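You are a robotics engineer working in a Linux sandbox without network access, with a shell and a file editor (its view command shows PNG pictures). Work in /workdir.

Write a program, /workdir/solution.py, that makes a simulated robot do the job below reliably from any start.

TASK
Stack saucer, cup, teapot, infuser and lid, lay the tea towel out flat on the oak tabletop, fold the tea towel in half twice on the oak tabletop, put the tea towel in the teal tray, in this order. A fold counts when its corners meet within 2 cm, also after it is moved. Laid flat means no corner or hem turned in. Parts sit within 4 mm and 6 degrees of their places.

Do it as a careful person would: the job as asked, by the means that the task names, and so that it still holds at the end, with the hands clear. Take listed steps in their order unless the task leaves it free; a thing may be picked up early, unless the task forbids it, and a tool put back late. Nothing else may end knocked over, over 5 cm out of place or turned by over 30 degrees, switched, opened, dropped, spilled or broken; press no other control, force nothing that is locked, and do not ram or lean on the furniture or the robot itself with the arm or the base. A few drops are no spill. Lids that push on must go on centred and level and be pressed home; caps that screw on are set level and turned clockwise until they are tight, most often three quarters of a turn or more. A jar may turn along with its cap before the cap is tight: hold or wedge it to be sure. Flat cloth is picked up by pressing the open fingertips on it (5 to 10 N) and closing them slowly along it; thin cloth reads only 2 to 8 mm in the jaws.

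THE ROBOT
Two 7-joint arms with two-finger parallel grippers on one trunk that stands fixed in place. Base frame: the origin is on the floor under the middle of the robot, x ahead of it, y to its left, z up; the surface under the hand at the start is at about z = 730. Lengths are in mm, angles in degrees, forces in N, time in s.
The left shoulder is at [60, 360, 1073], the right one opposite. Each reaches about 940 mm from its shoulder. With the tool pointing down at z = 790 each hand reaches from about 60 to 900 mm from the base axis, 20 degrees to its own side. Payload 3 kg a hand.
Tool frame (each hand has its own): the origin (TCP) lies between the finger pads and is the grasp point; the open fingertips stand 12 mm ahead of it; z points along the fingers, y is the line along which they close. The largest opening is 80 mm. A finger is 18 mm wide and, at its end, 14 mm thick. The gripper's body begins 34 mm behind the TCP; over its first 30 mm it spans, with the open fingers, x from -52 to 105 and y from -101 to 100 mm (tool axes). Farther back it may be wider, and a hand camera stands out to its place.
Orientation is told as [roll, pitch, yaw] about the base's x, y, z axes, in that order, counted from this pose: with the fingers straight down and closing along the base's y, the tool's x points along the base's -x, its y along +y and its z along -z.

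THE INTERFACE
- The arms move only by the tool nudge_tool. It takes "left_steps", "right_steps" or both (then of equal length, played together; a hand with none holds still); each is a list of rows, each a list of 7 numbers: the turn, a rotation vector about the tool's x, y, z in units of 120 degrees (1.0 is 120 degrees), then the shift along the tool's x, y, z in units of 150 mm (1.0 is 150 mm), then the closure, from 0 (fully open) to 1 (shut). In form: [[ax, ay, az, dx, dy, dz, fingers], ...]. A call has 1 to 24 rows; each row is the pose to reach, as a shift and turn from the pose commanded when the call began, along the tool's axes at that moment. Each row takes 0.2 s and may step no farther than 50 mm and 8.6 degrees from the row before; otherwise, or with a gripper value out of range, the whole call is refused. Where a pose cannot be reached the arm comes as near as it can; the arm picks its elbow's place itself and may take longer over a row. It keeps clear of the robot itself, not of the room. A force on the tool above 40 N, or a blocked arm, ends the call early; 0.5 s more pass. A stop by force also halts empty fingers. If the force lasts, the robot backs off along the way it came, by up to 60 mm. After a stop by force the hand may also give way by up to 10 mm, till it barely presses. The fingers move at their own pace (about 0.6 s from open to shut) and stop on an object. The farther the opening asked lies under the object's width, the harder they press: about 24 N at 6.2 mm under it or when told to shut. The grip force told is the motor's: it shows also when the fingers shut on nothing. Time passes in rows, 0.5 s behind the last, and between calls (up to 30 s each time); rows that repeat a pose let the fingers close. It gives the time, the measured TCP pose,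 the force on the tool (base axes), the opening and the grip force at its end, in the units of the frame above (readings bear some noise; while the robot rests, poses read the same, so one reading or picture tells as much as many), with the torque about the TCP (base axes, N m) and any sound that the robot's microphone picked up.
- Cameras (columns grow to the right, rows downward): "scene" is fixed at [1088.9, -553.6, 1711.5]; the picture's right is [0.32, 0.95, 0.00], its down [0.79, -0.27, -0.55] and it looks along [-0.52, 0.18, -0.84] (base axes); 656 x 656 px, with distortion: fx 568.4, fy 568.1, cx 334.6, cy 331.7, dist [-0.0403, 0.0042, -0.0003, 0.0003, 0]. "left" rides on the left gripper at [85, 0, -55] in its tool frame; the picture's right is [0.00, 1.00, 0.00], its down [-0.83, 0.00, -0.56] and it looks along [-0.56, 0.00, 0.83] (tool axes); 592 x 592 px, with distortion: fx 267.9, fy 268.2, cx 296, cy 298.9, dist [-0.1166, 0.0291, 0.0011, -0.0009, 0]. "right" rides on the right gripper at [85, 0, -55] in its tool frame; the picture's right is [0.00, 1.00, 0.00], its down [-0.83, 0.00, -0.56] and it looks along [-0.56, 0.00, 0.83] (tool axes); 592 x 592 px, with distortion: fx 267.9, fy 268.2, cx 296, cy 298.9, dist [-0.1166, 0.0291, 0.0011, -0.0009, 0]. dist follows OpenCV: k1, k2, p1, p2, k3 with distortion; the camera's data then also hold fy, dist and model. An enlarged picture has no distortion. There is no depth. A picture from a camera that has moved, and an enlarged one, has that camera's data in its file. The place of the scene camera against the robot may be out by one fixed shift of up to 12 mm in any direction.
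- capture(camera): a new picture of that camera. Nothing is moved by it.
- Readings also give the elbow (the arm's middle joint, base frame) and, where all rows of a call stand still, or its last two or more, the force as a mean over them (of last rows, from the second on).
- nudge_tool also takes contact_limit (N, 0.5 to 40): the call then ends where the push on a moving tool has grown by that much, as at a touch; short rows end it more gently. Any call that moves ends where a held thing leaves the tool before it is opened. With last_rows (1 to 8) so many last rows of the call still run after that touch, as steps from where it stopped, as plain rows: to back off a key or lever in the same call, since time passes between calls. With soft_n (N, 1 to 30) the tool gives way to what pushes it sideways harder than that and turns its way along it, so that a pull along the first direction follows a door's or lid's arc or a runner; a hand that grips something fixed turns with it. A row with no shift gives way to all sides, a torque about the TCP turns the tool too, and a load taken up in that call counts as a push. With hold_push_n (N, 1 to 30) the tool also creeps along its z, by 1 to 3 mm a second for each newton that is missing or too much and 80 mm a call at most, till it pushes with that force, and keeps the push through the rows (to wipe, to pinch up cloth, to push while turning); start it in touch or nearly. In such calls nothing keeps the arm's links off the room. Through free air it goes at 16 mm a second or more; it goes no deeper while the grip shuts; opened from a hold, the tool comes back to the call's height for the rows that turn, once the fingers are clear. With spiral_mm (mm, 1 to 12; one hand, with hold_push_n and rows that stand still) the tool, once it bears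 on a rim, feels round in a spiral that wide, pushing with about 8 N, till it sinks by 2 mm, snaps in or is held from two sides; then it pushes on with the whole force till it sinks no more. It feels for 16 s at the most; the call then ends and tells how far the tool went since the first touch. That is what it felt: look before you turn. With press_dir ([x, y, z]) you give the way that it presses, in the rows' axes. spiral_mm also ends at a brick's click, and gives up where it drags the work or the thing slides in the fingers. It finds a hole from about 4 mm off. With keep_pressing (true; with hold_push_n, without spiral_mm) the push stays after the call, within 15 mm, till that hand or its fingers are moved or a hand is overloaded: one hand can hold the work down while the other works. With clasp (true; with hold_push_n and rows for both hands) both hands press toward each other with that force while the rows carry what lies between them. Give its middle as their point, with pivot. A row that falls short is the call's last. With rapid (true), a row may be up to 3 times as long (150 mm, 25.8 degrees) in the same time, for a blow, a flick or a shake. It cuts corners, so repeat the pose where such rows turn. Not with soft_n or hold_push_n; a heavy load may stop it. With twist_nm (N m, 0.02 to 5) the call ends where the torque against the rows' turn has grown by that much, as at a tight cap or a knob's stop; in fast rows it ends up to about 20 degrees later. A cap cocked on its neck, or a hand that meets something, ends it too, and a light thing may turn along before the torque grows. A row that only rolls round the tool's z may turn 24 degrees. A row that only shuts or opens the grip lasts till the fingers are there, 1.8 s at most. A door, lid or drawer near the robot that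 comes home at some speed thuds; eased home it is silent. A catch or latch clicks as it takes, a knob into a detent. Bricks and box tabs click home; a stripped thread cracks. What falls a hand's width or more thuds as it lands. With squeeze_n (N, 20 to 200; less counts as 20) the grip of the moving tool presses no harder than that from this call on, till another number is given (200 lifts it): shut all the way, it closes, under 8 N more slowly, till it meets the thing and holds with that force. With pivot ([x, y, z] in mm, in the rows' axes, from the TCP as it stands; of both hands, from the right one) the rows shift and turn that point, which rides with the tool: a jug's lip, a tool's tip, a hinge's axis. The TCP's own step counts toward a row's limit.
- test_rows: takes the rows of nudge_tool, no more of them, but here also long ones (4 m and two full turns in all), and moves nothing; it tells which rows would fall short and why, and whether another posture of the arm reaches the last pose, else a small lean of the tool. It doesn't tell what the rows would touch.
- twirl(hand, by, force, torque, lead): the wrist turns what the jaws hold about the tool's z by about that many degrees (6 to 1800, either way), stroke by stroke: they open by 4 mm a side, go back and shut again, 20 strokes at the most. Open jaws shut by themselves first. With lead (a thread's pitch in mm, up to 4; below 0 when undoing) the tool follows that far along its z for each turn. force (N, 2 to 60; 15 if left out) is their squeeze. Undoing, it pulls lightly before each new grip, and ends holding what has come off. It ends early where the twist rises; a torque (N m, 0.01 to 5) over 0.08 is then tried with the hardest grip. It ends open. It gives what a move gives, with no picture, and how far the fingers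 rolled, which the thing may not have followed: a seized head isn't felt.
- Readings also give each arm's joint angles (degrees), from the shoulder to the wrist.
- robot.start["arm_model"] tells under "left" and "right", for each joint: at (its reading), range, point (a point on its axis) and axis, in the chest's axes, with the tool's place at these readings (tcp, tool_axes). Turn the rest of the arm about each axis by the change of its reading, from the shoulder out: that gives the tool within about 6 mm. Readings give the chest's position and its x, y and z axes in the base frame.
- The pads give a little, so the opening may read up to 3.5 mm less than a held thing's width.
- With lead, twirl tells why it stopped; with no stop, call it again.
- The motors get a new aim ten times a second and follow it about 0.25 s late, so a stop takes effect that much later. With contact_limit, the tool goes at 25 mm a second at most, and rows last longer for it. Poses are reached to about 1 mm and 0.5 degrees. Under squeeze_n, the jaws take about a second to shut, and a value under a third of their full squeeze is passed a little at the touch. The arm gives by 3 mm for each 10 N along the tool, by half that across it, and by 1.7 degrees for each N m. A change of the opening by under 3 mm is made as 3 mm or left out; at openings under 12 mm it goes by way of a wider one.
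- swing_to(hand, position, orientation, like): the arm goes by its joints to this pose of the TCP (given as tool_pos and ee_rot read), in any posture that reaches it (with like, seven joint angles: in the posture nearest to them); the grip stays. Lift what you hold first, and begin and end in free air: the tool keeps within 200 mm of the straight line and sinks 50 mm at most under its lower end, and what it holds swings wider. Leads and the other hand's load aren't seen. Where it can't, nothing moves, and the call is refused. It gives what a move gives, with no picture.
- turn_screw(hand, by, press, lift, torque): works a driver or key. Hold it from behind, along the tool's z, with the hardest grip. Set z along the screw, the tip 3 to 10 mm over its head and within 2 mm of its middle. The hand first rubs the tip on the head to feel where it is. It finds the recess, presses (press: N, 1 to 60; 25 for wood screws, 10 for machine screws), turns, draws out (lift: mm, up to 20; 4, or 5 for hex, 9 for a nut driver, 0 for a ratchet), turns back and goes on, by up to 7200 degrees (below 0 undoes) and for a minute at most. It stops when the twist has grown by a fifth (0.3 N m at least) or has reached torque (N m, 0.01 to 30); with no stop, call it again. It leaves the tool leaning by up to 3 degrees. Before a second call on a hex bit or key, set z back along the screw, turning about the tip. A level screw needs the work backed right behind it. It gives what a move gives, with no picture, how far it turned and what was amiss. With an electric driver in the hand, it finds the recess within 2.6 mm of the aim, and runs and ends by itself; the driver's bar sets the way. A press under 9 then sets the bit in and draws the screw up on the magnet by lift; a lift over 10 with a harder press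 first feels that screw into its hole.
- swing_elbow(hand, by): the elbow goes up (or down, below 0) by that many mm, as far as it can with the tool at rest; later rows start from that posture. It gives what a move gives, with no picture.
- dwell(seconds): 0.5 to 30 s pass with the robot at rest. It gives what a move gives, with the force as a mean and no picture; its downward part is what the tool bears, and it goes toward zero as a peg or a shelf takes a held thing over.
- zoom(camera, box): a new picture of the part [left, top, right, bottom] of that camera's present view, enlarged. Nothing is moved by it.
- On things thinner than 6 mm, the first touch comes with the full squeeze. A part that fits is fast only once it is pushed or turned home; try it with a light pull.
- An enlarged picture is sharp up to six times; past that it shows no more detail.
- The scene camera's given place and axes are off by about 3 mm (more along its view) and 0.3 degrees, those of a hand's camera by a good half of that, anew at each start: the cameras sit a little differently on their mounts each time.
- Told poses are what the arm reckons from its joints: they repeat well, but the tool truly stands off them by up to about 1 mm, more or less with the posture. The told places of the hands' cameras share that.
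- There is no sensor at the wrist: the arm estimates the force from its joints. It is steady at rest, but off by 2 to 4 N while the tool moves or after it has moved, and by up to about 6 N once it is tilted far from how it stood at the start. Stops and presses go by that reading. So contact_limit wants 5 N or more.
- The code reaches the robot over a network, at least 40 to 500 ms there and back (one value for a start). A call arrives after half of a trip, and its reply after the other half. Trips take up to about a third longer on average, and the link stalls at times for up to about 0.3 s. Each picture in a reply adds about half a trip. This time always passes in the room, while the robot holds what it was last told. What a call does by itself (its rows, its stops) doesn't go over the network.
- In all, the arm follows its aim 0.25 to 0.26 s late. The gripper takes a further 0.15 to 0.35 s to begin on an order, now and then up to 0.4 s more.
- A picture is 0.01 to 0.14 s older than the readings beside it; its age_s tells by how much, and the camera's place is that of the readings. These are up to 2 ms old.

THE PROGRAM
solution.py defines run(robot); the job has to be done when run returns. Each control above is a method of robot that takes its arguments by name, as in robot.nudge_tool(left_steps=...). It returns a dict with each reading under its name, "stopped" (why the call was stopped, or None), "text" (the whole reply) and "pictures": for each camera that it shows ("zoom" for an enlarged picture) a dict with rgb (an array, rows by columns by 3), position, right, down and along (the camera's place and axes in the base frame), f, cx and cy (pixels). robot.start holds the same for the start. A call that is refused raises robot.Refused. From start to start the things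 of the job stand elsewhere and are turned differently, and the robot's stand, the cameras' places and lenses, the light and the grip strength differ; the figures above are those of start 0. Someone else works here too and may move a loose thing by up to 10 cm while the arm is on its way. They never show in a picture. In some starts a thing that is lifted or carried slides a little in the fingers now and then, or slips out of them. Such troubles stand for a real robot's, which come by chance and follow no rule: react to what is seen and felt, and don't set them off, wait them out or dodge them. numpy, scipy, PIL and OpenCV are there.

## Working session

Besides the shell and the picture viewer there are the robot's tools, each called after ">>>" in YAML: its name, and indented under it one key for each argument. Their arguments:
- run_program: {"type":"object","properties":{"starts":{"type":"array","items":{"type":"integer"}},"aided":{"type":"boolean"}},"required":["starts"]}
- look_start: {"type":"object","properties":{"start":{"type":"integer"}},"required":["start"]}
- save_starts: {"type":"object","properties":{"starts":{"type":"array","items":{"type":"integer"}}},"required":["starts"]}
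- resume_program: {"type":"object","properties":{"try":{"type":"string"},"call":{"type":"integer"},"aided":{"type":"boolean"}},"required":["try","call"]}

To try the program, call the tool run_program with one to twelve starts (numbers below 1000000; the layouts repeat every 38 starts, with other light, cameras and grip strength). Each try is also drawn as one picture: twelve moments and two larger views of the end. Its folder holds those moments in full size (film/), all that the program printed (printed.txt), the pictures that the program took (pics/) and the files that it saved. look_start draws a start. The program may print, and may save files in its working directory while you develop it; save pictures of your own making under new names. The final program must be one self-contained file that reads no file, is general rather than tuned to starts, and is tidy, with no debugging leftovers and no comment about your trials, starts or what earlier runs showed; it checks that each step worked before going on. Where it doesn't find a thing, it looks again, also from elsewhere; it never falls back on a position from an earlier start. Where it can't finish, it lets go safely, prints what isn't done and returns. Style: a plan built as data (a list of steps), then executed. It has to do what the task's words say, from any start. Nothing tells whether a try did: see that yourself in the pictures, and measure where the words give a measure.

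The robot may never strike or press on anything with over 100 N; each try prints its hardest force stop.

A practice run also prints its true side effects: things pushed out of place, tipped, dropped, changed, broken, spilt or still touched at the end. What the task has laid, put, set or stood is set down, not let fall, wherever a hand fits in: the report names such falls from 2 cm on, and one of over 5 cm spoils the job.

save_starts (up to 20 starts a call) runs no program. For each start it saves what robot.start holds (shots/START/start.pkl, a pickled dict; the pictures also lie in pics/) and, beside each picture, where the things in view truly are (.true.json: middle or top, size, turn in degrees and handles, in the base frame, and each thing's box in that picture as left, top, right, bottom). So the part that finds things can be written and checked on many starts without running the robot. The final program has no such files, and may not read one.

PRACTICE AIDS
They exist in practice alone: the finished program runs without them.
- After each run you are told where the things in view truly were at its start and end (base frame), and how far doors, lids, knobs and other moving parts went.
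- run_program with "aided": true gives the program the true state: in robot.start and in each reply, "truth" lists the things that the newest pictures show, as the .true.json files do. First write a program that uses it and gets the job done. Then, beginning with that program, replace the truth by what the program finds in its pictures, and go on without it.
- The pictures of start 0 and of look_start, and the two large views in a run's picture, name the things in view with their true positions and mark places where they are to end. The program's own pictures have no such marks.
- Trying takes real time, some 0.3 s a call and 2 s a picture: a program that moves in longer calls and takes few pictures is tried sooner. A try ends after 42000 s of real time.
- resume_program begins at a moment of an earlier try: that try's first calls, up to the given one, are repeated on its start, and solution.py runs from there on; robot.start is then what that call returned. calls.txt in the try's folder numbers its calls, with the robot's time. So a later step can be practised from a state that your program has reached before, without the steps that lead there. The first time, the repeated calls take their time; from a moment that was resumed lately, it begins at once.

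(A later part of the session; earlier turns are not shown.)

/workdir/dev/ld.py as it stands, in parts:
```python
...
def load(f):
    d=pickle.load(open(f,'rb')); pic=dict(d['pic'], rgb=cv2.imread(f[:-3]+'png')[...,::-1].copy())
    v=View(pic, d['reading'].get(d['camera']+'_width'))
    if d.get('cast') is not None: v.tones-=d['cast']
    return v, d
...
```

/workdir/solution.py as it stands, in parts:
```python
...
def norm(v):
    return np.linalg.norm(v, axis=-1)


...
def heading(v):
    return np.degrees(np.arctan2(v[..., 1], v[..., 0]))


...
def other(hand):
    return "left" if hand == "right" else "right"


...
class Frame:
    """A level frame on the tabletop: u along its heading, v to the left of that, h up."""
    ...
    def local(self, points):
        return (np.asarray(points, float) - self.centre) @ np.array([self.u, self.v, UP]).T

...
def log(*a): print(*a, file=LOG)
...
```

```bash
cd /workdir; for s in 507 510 514 517 521 522 528; do echo "== $s"; grep -E "FAILED|> air|> crown |> tips|> share|> flat|> edge|Traceback" runs/063_start$s/log.txt | sed 's/lay the tea towel out flat//; s/\.0\b//g; s/sides\[[0-9,]*\] *$//' | cut -c6-170 | tail -n +$([ $s = 507 ] && echo 12 || echo 1); done
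```

```text
== 507
FAILED  the towel did not open on the table 141.90
air 0.00 0.00 l:c1@19 r:c3@39 
FAILED  the hanging corner was not gripped 168.20
air 0.00 0.00 l:c1@19 r:c3@64 
FAILED  the hanging corner was not gripped 190.70
air 0.00 2.80 l:c3@15 r:c1@27 
crown cost 4.28 (left)
crown l:c3@15 r:c1@30 
tips [-136.9, 2.2, 0] (([-188, -235] 117) ([120, 19] 30) ([59, 33] 80) ([40, 15] 76) ([-117, 22] 94) ([-209, -185] 116)) TRUE[[-212,-183,4],[-116,-322,5],[-120,25,1]
edge l:c3@16 r:c2@31 
share 0.81 TRUE[[9,84,1],[18,-186,1],[-335,-140,16],[-317,64,55]] 0.76
flat [-80.9, -51.5, 0] -1.16 [396.6, 237.5] [5.6, 5, 6, 15.7] 12.27 TRUE[[91,93,3],[110,-177,1],[-284,-163,1],[-278,45,3]] 0.88
FAILED  a corner or hem of the towel is turned in 349.10
== 510
air 0.00 2.00 l:c1@56 r:c3@20 
air 0.00 2.70 l:c1@16 r:c3@21 
crown cost 3.50 (left right)
crown l:c1@16 r:c3@21 
tips [-83.2, -146.2, 0] (([-81, -196] 77) ([-24, -220] 60) ([18, -291] 120) ([67, -297] 112) ([116, -195] 131) ([149, -98] 109) ([154, -78] 48) ([105, -12] 139) ([-1
FAILED  the hands do not get to the towel 147.10
air 0.00 1.80 l:c1@26 r:c3@21 
crown cost 3.50 (left right)
crown l:c1@25 r:c3@20 
tips [-83.2, -146.2, 0] (([-77, -186] 84) ([25, -303] 103) ([72, -304] 91) ([195, -107] 83) ([189, -84] 37) ([-28, -17] 95)) TRUE[[-28,-19,16],[197,-51,1],[-78,-184,
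FAILED  the hands do not get to the towel 216.50
== 514
air 0.00 2.00 l:c3@23 r:c1@35 
air 0.00 2.00 l:c3@25 r:c1@24 
crown cost 4.85 (left right)
crown l:c3@25 r:c1@34 
tips [-148.9, -97.2, 0] (([-139, -193] 118) ([-132, -203] 70) ([-61, -346] 81) ([18, -199] 139) ([25, -177] 96) ([170, -7] 84) ([-52, 42] 95) ([-156, -142] 102)) TRU
FAILED  the hands do not get to the towel 108.10
air -12.00 2.00 l:c3@19 r:c1@40 
crown cost 4.85 (left right)
crown l:c3@18 r:c1@34 
tips [-148.9, -97.2, 0] (([-61, -348] 81) ([49, -159] 139) ([165, 15] 80) ([-64, 46] 96) ([-151, -139] 101)) TRUE[[-153,-136,7],[-100,-280,79],[-64,54,1],[149,33,1]]
FAILED  the hands do not get to the towel 163.90
air 0.00 2.00 l:c3@24 r:c1@27 
air 0.00 2.00 l:c3@24 r:c1@21 
crown cost 4.85 (left right)
crown l:c3@23 r:c1@22 
tips [-148.9, -97.2, 0] (([-20, -289] 107) ([123, -156] 86) ([91, -25] 136) ([-95, 7] 96)) TRUE[[-102,-133,1],[-88,-316,77],[-95,14,1],[76,-107,1]] 0.51
FAILED  the towel's next corner did not show 267.60
== 517
air 0.00 1.90 l:c1@18 r:c3@24 
crown cost 4.28 (left)
crown l:c1@19 r:c3@24 
tips [-135.6, -28.4, 0] (([-191, -226] 93) ([111, 51] 41) ([67, 52] 66) ([-134, -60] 93)) TRUE[[-135,-54,1],[62,58,69],[-186,-204,29],[-9,-340,11]] 0.48
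edge l:c1@18 r:c0@29 
share 0.78 TRUE[[-324,-167,10],[-320,78,50],[11,-83,3],[24,-188,1]] 0.68
flat [-82, -71.3, 0] -0.65 [399.1, 210] [2.4, 12.9, 13.5, 12.7] 11.74 TRUE[[-280,-175,1],[-217,68,1],[95,-58,3],[114,-164,1]] 0.77
FAILED  a corner or hem of the towel is turned in 162.60
air 0.00 1.90 l:c2@49 r:c0@19 
air 0.00 1.90 l:c2@17 r:c0@19 
crown cost 4.28 (left right)
crown l:c2@17 r:c0@18 
tips [-135.6, -28.4, 0] (([-93, -268] 124) ([124, 88] 46) ([-132, -29] 98) ([-143, -225] 100)) TRUE[[-33,-357,5],[-143,-212,13],[67,82,64],[-134,-26,1]] 0.47
edge l:c2@18 r:c3@37 
share 0.93 TRUE[[23,-215,16],[42,51,1],[-321,85,46],[-325,-170,1]] 0.89
flat [-82.6, -62.6, 0] -0.35 [402.6, 276.3] [5.6, 3.8, 4.9, 5.8] 4.79 TRUE[[116,-200,1],[111,77,1],[-285,77,1],[-282,-196,1]] 1
== 521
air 0.00 1.80 l:c1@73 r:c3@21 
air 0.00 2.80 l:c1@8 r:c3@21 
crown cost 3.50 (left right)
crown l:c1@8 r:c3@22 
tips [-83.2, -146.2, 0] (([-101, -189] 86) ([-64, -215] 64) ([110, -220] 133) ([183, -78] 69) ([165, -58] 116) ([-10, -33] 99)) TRUE[[-16,-33,1],[180,-87,20],[-108,-
FAILED  the hands do not get to the towel 116.40
air 0.00 1.80 l:c1@24 r:c3@20 
crown cost 3.50 (left right)
crown l:c1@24 r:c3@21 
tips [-83.2, -146.2, 0] (([131, -217] 105) ([156, -158] 127) ([170, -57] 9) ([40, -23] 100) ([-99, -179] 92)) TRUE[[36,-24,1],[97,-88,2],[-105,-177,1],[34,-346,63]] 
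FAILED  the hands do not get to the towel 174.80
air 0.00 1.80 l:c3@47 r:c1@34 
air 0.00 1.80 l:c3@21 r:c1@33 
crown cost 3.50 (left right)
crown l:c3@20 r:c1@29 
tips [-83.2, -146.2, 0] (([-94, -190] 97) ([57, -395] 47) ([102, -238] 127) ([100, -210] 126) ([189, -112] 97) ([-16, -13] 95)) TRUE[[-98,-186,6],[28,-349,46],[-22,-
FAILED  the hands do not get to the towel 290.20
== 522
air 0.00 2.10 l:c3@28 r:c1@43 
air 0.00 2.10 l:c3@41 r:c1@22 
crown cost 4.60 (left right)
crown l:c3@36 r:c1@23 
tips [-151.6, 21.7, 0] (([130, 54] 54) ([82, 43] 59) ([-90, 60] 94)) TRUE[[-248,-141,1],[-174,-262,5],[-94,59,1],[71,27,35]] 0.48
FAILED  the hands do not get to the towel 138.50
air 0.00 1.80 l:c3@42 r:c1@22 
crown cost 4.60 (left right)
crown l:c3@35 r:c1@22 
tips [-151.6, 21.7, 0] (([123, 46] 55) ([-114, 40] 95) ([-273, -83] 95)) TRUE[[-275,-83,1],[-233,-255,30],[-118,39,1],[77,25,34]] 0.5
FAILED  the hands do not get to the towel 192.00
air 0.00 10.50 l:c3@22 r:c1@78 
air 0.00 2.10 l:c3@13 r:c1@25 
crown cost 4.60 (left right)
crown l:c3@12 r:c1@24 
tips [-151.6, 21.7, 0] (([102, 39] 81) ([38, 32] 129) ([8, 26] 121) ([-242, -68] 98)) TRUE[[-244,-68,1],[-135,-271,27],[2,-71,1],[63,2,75]] 0.41
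FAILED  the towel's next corner did not show 323.10
== 528
air 0.00 0.00 l:c3@28 r:c1@61 
FAILED  the hanging corner was not gripped 86.40
air 0.00 0.00 l:c3@25 r:c1@48 
FAILED  the hanging corner was not gripped 107.00
air 0.00 1.90 l:c3@24 r:c1@25 
air 0.00 1.90 l:c3@24 r:c1@25 
crown cost 4.53 (left right)
crown l:c3@24 r:c1@25 
tips [-115.6, -28.4, 0] (([-154, -169] 99) ([87, 1] 128) ([134, 79] 32) ([-120, -28] 95)) TRUE[[-155,-171,1],[14,-274,5],[-123,-30,1],[90,85,66]] 0.48
edge l:c3@23 r:c2@21 
share 0.98 TRUE[[37,92,10],[29,-182,1],[-319,-161,9],[-323,87,52]] 0.87
flat [-82.3, -46.2, 0] -0.58 [399.7, 274.8] [7.9, 7.4, 7.5, 2.8] 5.55 TRUE[[112,89,11],[115,-184,1],[-278,-176,1],[-281,92,1]] 1
FAILED fold the tea towel in half again the towel's middle line was not gripped 439.70
```

```bash
cd /workdir; cat /tmp/ld.py; python /tmp/ld.py 063_ tips 6
```

```text
import sys,pickle,numpy as np,cv2,re,glob
G={'__name__':'sol'}; exec(compile(open('/workdir/solution.py').read(),'solution.py','exec'),G); globals().update(G)
ims=[]; key=sys.argv[2]; cols=int(sys.argv[3])
for d in sorted(glob.glob('/workdir/runs/%s*'%sys.argv[1])):
    L=open(d+'/log.txt').read().split('\n'); cap=None; s=int(d.split('start')[1]); c,a,_,_=POSES[s%38]; T=Frame((*c,0),a)
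    for i,l in enumerate(L):
        m=re.match(r'#(\d+) capture',l)
        if m: cap=int(m.group(1))
        if l.startswith('   > '+key):
            k=pickle.load(open(d+'/shots/%03d.pkl'%cap,'rb')); v=View(dict(k['pic'],rgb=cv2.imread(d+'/shots/%03d.png'%cap)))
            P=T.at(*np.meshgrid(np.arange(200,-320,-1.7),np.arange(230,-290,-1.7),indexing='ij'),2.)
            im=v.sample(v.rgb,P)[0].copy()
            if 'tea towel' in k['truth']:
              C=T.local(np.array(k['truth']['tea towel']['own_corners'],float))
              for j,q in enumerate(C): cv2.circle(im,(int((230-q[1])/1.7),int((200-q[0])/1.7)),4,(0,0,255) if abs(q[2])<30 else (255,0,0),1)
            cv2.putText(im,'%d #%d'%(s,cap),(3,14),0,0.5,(0,255,0),1); ims.append(im)
while len(ims)%cols: ims.append(0*ims[0])
cv2.imwrite('/workdir/view/a.png',np.vstack([np.hstack(ims[i:i+cols]) for i in range(0,len(ims),cols)]))
```

View /workdir/view/a.png

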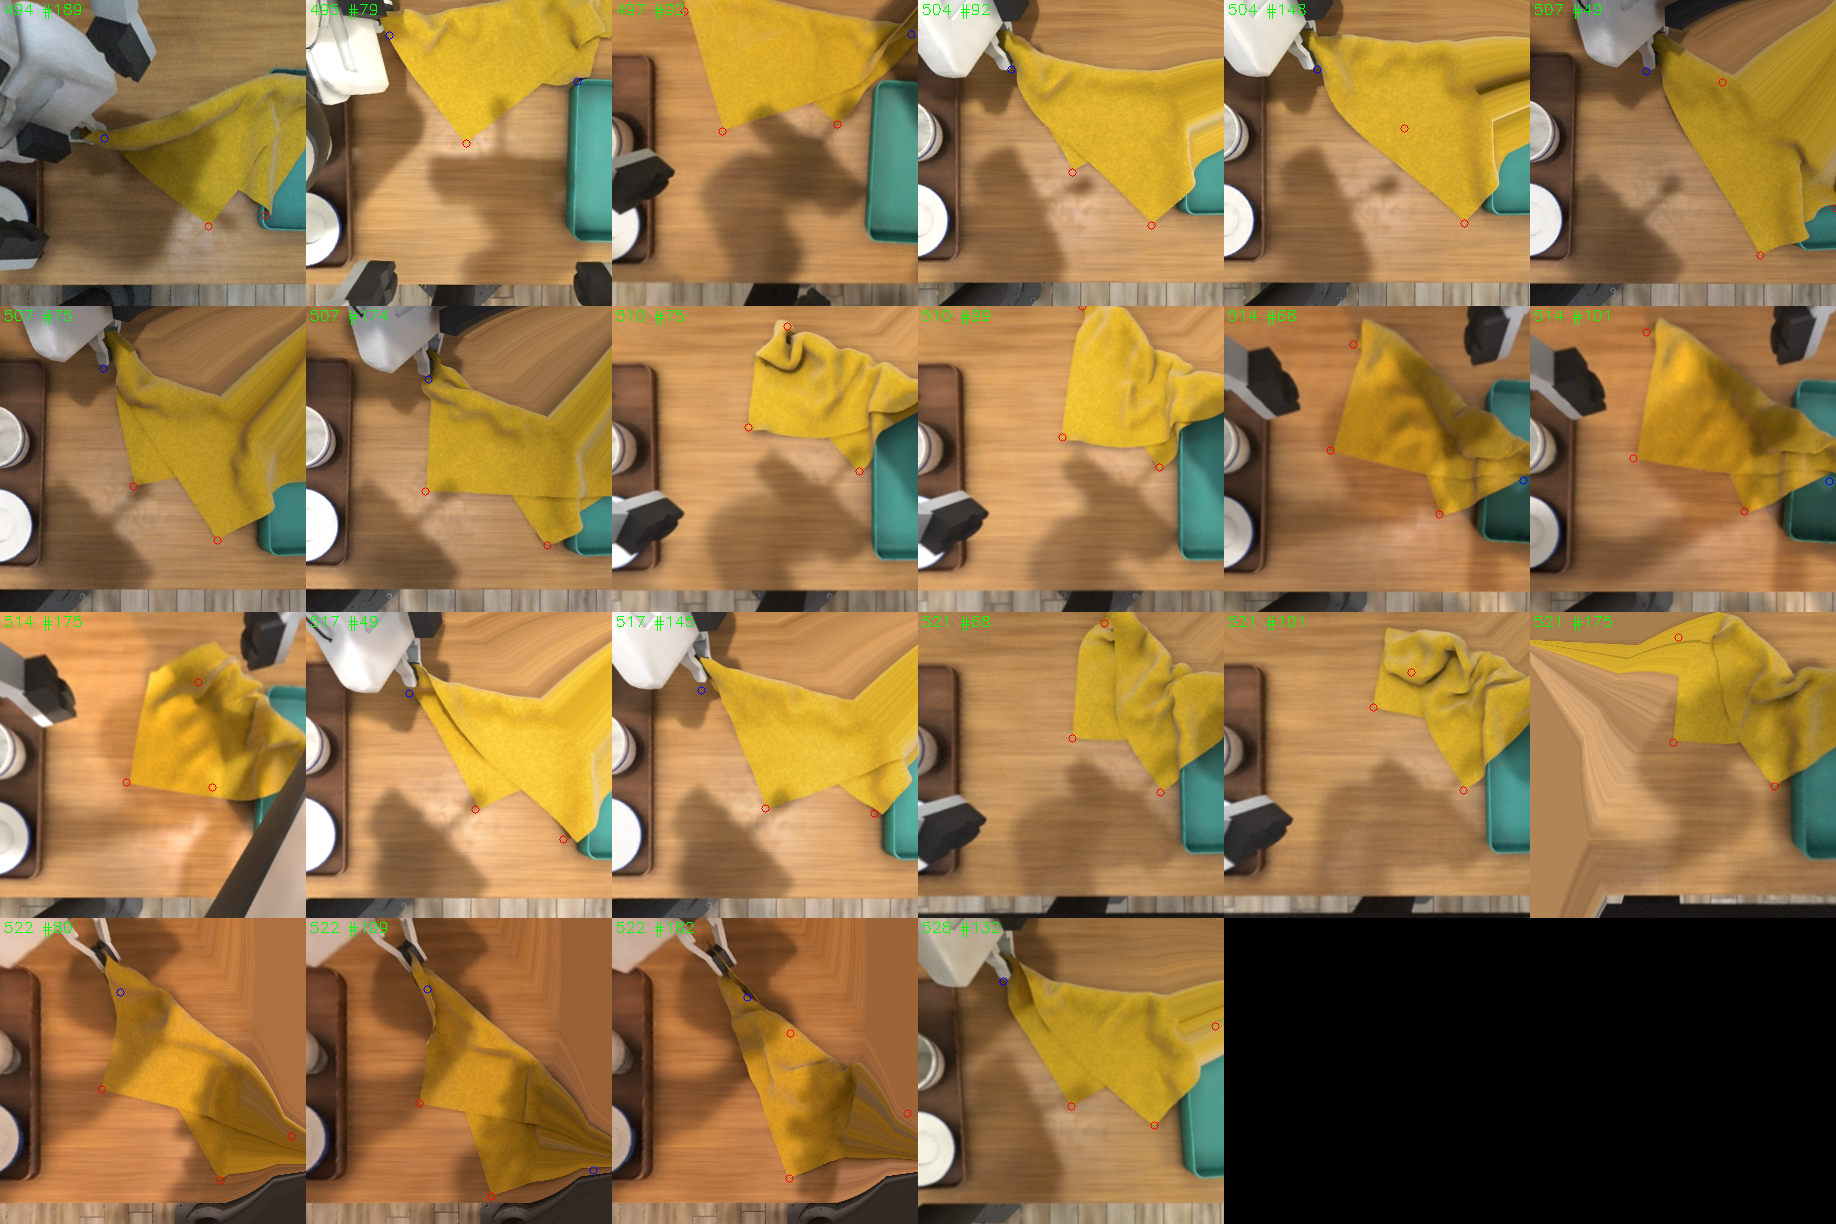

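```bash
cd /workdir; cat > /tmp/hg.py <<'E'
import sys,pickle,numpy as np,cv2,re,glob
G={'__name__':'sol'}; exec(compile(open('/workdir/solution.py').read(),'solution.py','exec'),G); globals().update(G)
rows=[]
for d in sorted(glob.glob('/workdir/runs/06[23]*')):
    L=open(d+'/log.txt').read().split('\n'); caps=[]
    for l in L:
        m=re.match(r'#(\d+) capture',l)
        if m: caps.append(int(m.group(1)))
        if l.startswith('   > lowest'):
            k=pickle.load(open(d+'/shots/%03d.pkl'%caps[-1],'rb')); C=np.array(k['truth']['tea towel']['own_corners'],float); h=other(k['camera'])
            p=np.array(k['reading'][h+'_tool_pos']); a=np.argmin(norm(C-p))
            if norm(C[a]-p)>32: continue
            b,c,dd=a^1,(a+2)%4,3-a; yaw=k['reading'][h+'_ee_rot'][2]
            R=Frame((*p[:2],0),yaw).local(C); R[:,2]=C[:,2]-p[2]
            rows.append((d,caps[-3:],a,R[b],R[dd],R[c]))
pickle.dump(rows,open('/tmp/hangs.pkl','wb'))
print(len(rows))
for r in rows[::2]: print(r[0][-12:],r[2],*['%s r%3d a%4d z%4d'%(n,norm(x[:2]),heading(x),x[2]) for n,x in zip('BDC',r[3:])],sep='  ')
E
python /tmp/hg.py
```

```text
78
062_start456  3  B r 72 a-162 z-229  D r 88 a -45 z-347  C r 70 a 128 z-427
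062_start456  1  B r  7 a 136 z-208  D r 30 a -24 z-334  C r 76 a -98 z-409
062_start458  3  B r 55 a -22 z-180  D r 29 a-144 z-353  C r 40 a 132 z-423
062_start458  3  B r 72 a -83 z-181  D r 80 a 148 z-219  C r 35 a -23 z-359
062_start458  3  B r 14 a 121 z-217  D r 92 a  15 z-343  C r 84 a 123 z-422
062_start459  3  B r 35 a-136 z-218  D r 46 a -28 z-370  C r 62 a  79 z-458
062_start459  3  B r 14 a  94 z-214  D r 56 a -76 z-362  C r 75 a  35 z-442
062_start460  1  B r 84 a -21 z-207  D r 20 a 156 z-382  C r 38 a  29 z-434
062_start463  1  B r 17 a  32 z-200  D r 13 a  82 z-349  C r 84 a -25 z-429
062_start465  1  B r 72 a  23 z-226  D r 70 a   0 z-336  C r 43 a 125 z-427
062_start468  3  B r 61 a -58 z-216  D r  5 a   4 z-357  C r 72 a -16 z-433
062_start468  3  B r 37 a 161 z-176  D r 26 a-152 z-337  C r 33 a  33 z-418
062_start471  3  B r 55 a 108 z-240  D r 37 a-137 z-364  C r 78 a   6 z-463
062_start482  3  B r 58 a   3 z-179  D r 66 a-106 z-325  C r 85 a -22 z-392
062_start482  1  B r 70 a-166 z-249  D r 62 a 127 z-345  C r 68 a -50 z-449
062_start482  0  B r 27 a-147 z-220  D r 35 a -54 z-367  C r 32 a 104 z-446
062_start488  3  B r 62 a 127 z-239  D r 29 a -39 z-318  C r 75 a  50 z-416
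063_start494  3  B r 80 a   6 z-205  D r 46 a -83 z-369  C r 12 a-150 z-448
063_start494  1  B r 81 a -87 z-185  D r 29 a-148 z-353  C r 51 a -39 z-427
063_start494  1  B r 16 a -85 z-248  D r 59 a -48 z-327  C r 72 a  17 z-426
063_start495  3  B r 30 a 121 z-206  D r 12 a -60 z-355  C r 77 a  23 z-434
063_start497  3  B r 44 a  76 z-181  D r 13 a -90 z-355  C r 75 a -41 z-431
063_start499  1  B r 36 a -94 z-208  D r 21 a  94 z-363  C r 81 a  12 z-442
063_start499  3  B r  3 a 147 z-208  D r 51 a -32 z-369  C r 70 a-104 z-433
063_start499  3  B r 17 a 147 z-197  D r 57 a  44 z-373  C r 65 a -48 z-430
063_start499  3  B r 54 a -17 z-222  D r 18 a-123 z-330  C r 57 a   7 z-423
063_start504  3  B r 21 a  -8 z-172  D r 56 a-105 z-345  C r 85 a -31 z-414
063_start504  1  B r 30 a 129 z-235  D r 57 a  18 z-361  C r 55 a -92 z-449
063_start507  1  B r 45 a-117 z-201  D r 26 a  86 z-342  C r 69 a -10 z-426
063_start507  1  B r 13 a -89 z-231  D r 42 a  68 z-355  C r 59 a  29 z-442
063_start507  1  B r 29 a  65 z-199  D r 44 a -24 z-362  C r 89 a -93 z-410
063_start510  3  B r 60 a-115 z-234  D r 53 a 103 z-358  C r 59 a -72 z-453
063_start514  1  B r 61 a -36 z-175  D r 35 a 121 z-264  C r 85 a -16 z-344
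063_start514  3  B r 38 a 143 z-216  D r 87 a-141 z-361  C r 69 a  27 z-452
063_start517  0  B r 99 a 169 z-234  D r 91 a  70 z-361  C r 65 a-135 z-463
063_start521  3  B r 59 a-169 z-212  D r 69 a 131 z-374  C r 80 a -29 z-444
063_start528  3  B r 53 a-116 z-254  D r 92 a-129 z-334  C r 67 a  21 z-447
063_start528  3  B r 36 a-142 z-270  D r 80 a-167 z-330  C r 72 a -17 z-441
063_start528  3  B r 55 a 122 z-188  D r 43 a 174 z-282  C r 79 a 125 z-333
```

```bash
cd /workdir; wc -l dev/*.py; cat dev/b.sh
```

```text
    26 dev/air.py
    12 dev/c1.py
   401 dev/cloth.py
   382 dev/cloth_061.py
   378 dev/core.py
    11 dev/crop.py
    71 dev/dbg.py
     6 dev/dev_main.py
    12 dev/e1.py
    22 dev/e10.py
    19 dev/e11.py
    18 dev/e12.py
    11 dev/e13.py
    34 dev/e14.py
    48 dev/e2.py
    45 dev/e20.py
    15 dev/e21.py
    22 dev/e22.py
    19 dev/e23.py
    25 dev/e24.py
    57 dev/e25.py
    83 dev/e26.py
    96 dev/e27.py
   107 dev/e28.py
   105 dev/e29.py
    42 dev/e3.py
    25 dev/e30.py
     7 dev/e31.py
    18 dev/e32.py
    25 dev/e33.py
    20 dev/e4.py
    10 dev/e5.py
    13 dev/e6.py
    16 dev/e7.py
    19 dev/e8.py
    26 dev/e9.py
    53 dev/ex.py
    47 dev/f1.py
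    34 dev/fake.py
   199 dev/fold.py
   172 dev/fold_061.py
    27 dev/hooks.py
    23 dev/ik.py
   216 dev/job.py
    36 dev/ld.py
    60 dev/lib0.py
    11 dev/m1.py
    21 dev/m2.py
    54 dev/main.py
    92 dev/mock.py
    10 dev/mont.py
    30 dev/p1.py
     9 dev/p10.py
    10 dev/p11.py
    14 dev/p12.py
    16 dev/p13.py
     8 dev/p14.py
     9 dev/p15.py
    23 dev/p2.py
    25 dev/p3.py
    10 dev/p4.py
     9 dev/p5.py
    18 dev/p6.py
    18 dev/p7.py
     9 dev/p8.py
    16 dev/p9.py
    25 dev/plan1.py
    11 dev/plan2.py
     9 dev/plan3.py
    23 dev/poses.py
    11 dev/show.py
   128 dev/sight.py
   233 dev/stack.py
    22 dev/summ.py
    17 dev/summ2.py
   192 dev/tea.py
    25 dev/top.py
   463 dev/towel.py
   410 dev/towel_061.py
    82 dev/towel_oldfold.py
    18 dev/tv.py
    49 dev/x27.py
    60 dev/x28.py
    58 dev/x29.py
  5361 total
#!/bin/bash
cd /workdir/dev; cat core.py sight.py tea.py job.py stack.py cloth.py towel.py fold.py main.py dbg.py poses.py hooks.py ${1:-dev_main}.py > ../solution.py; python -c "import ast;ast.parse(open('../solution.py').read())"
```

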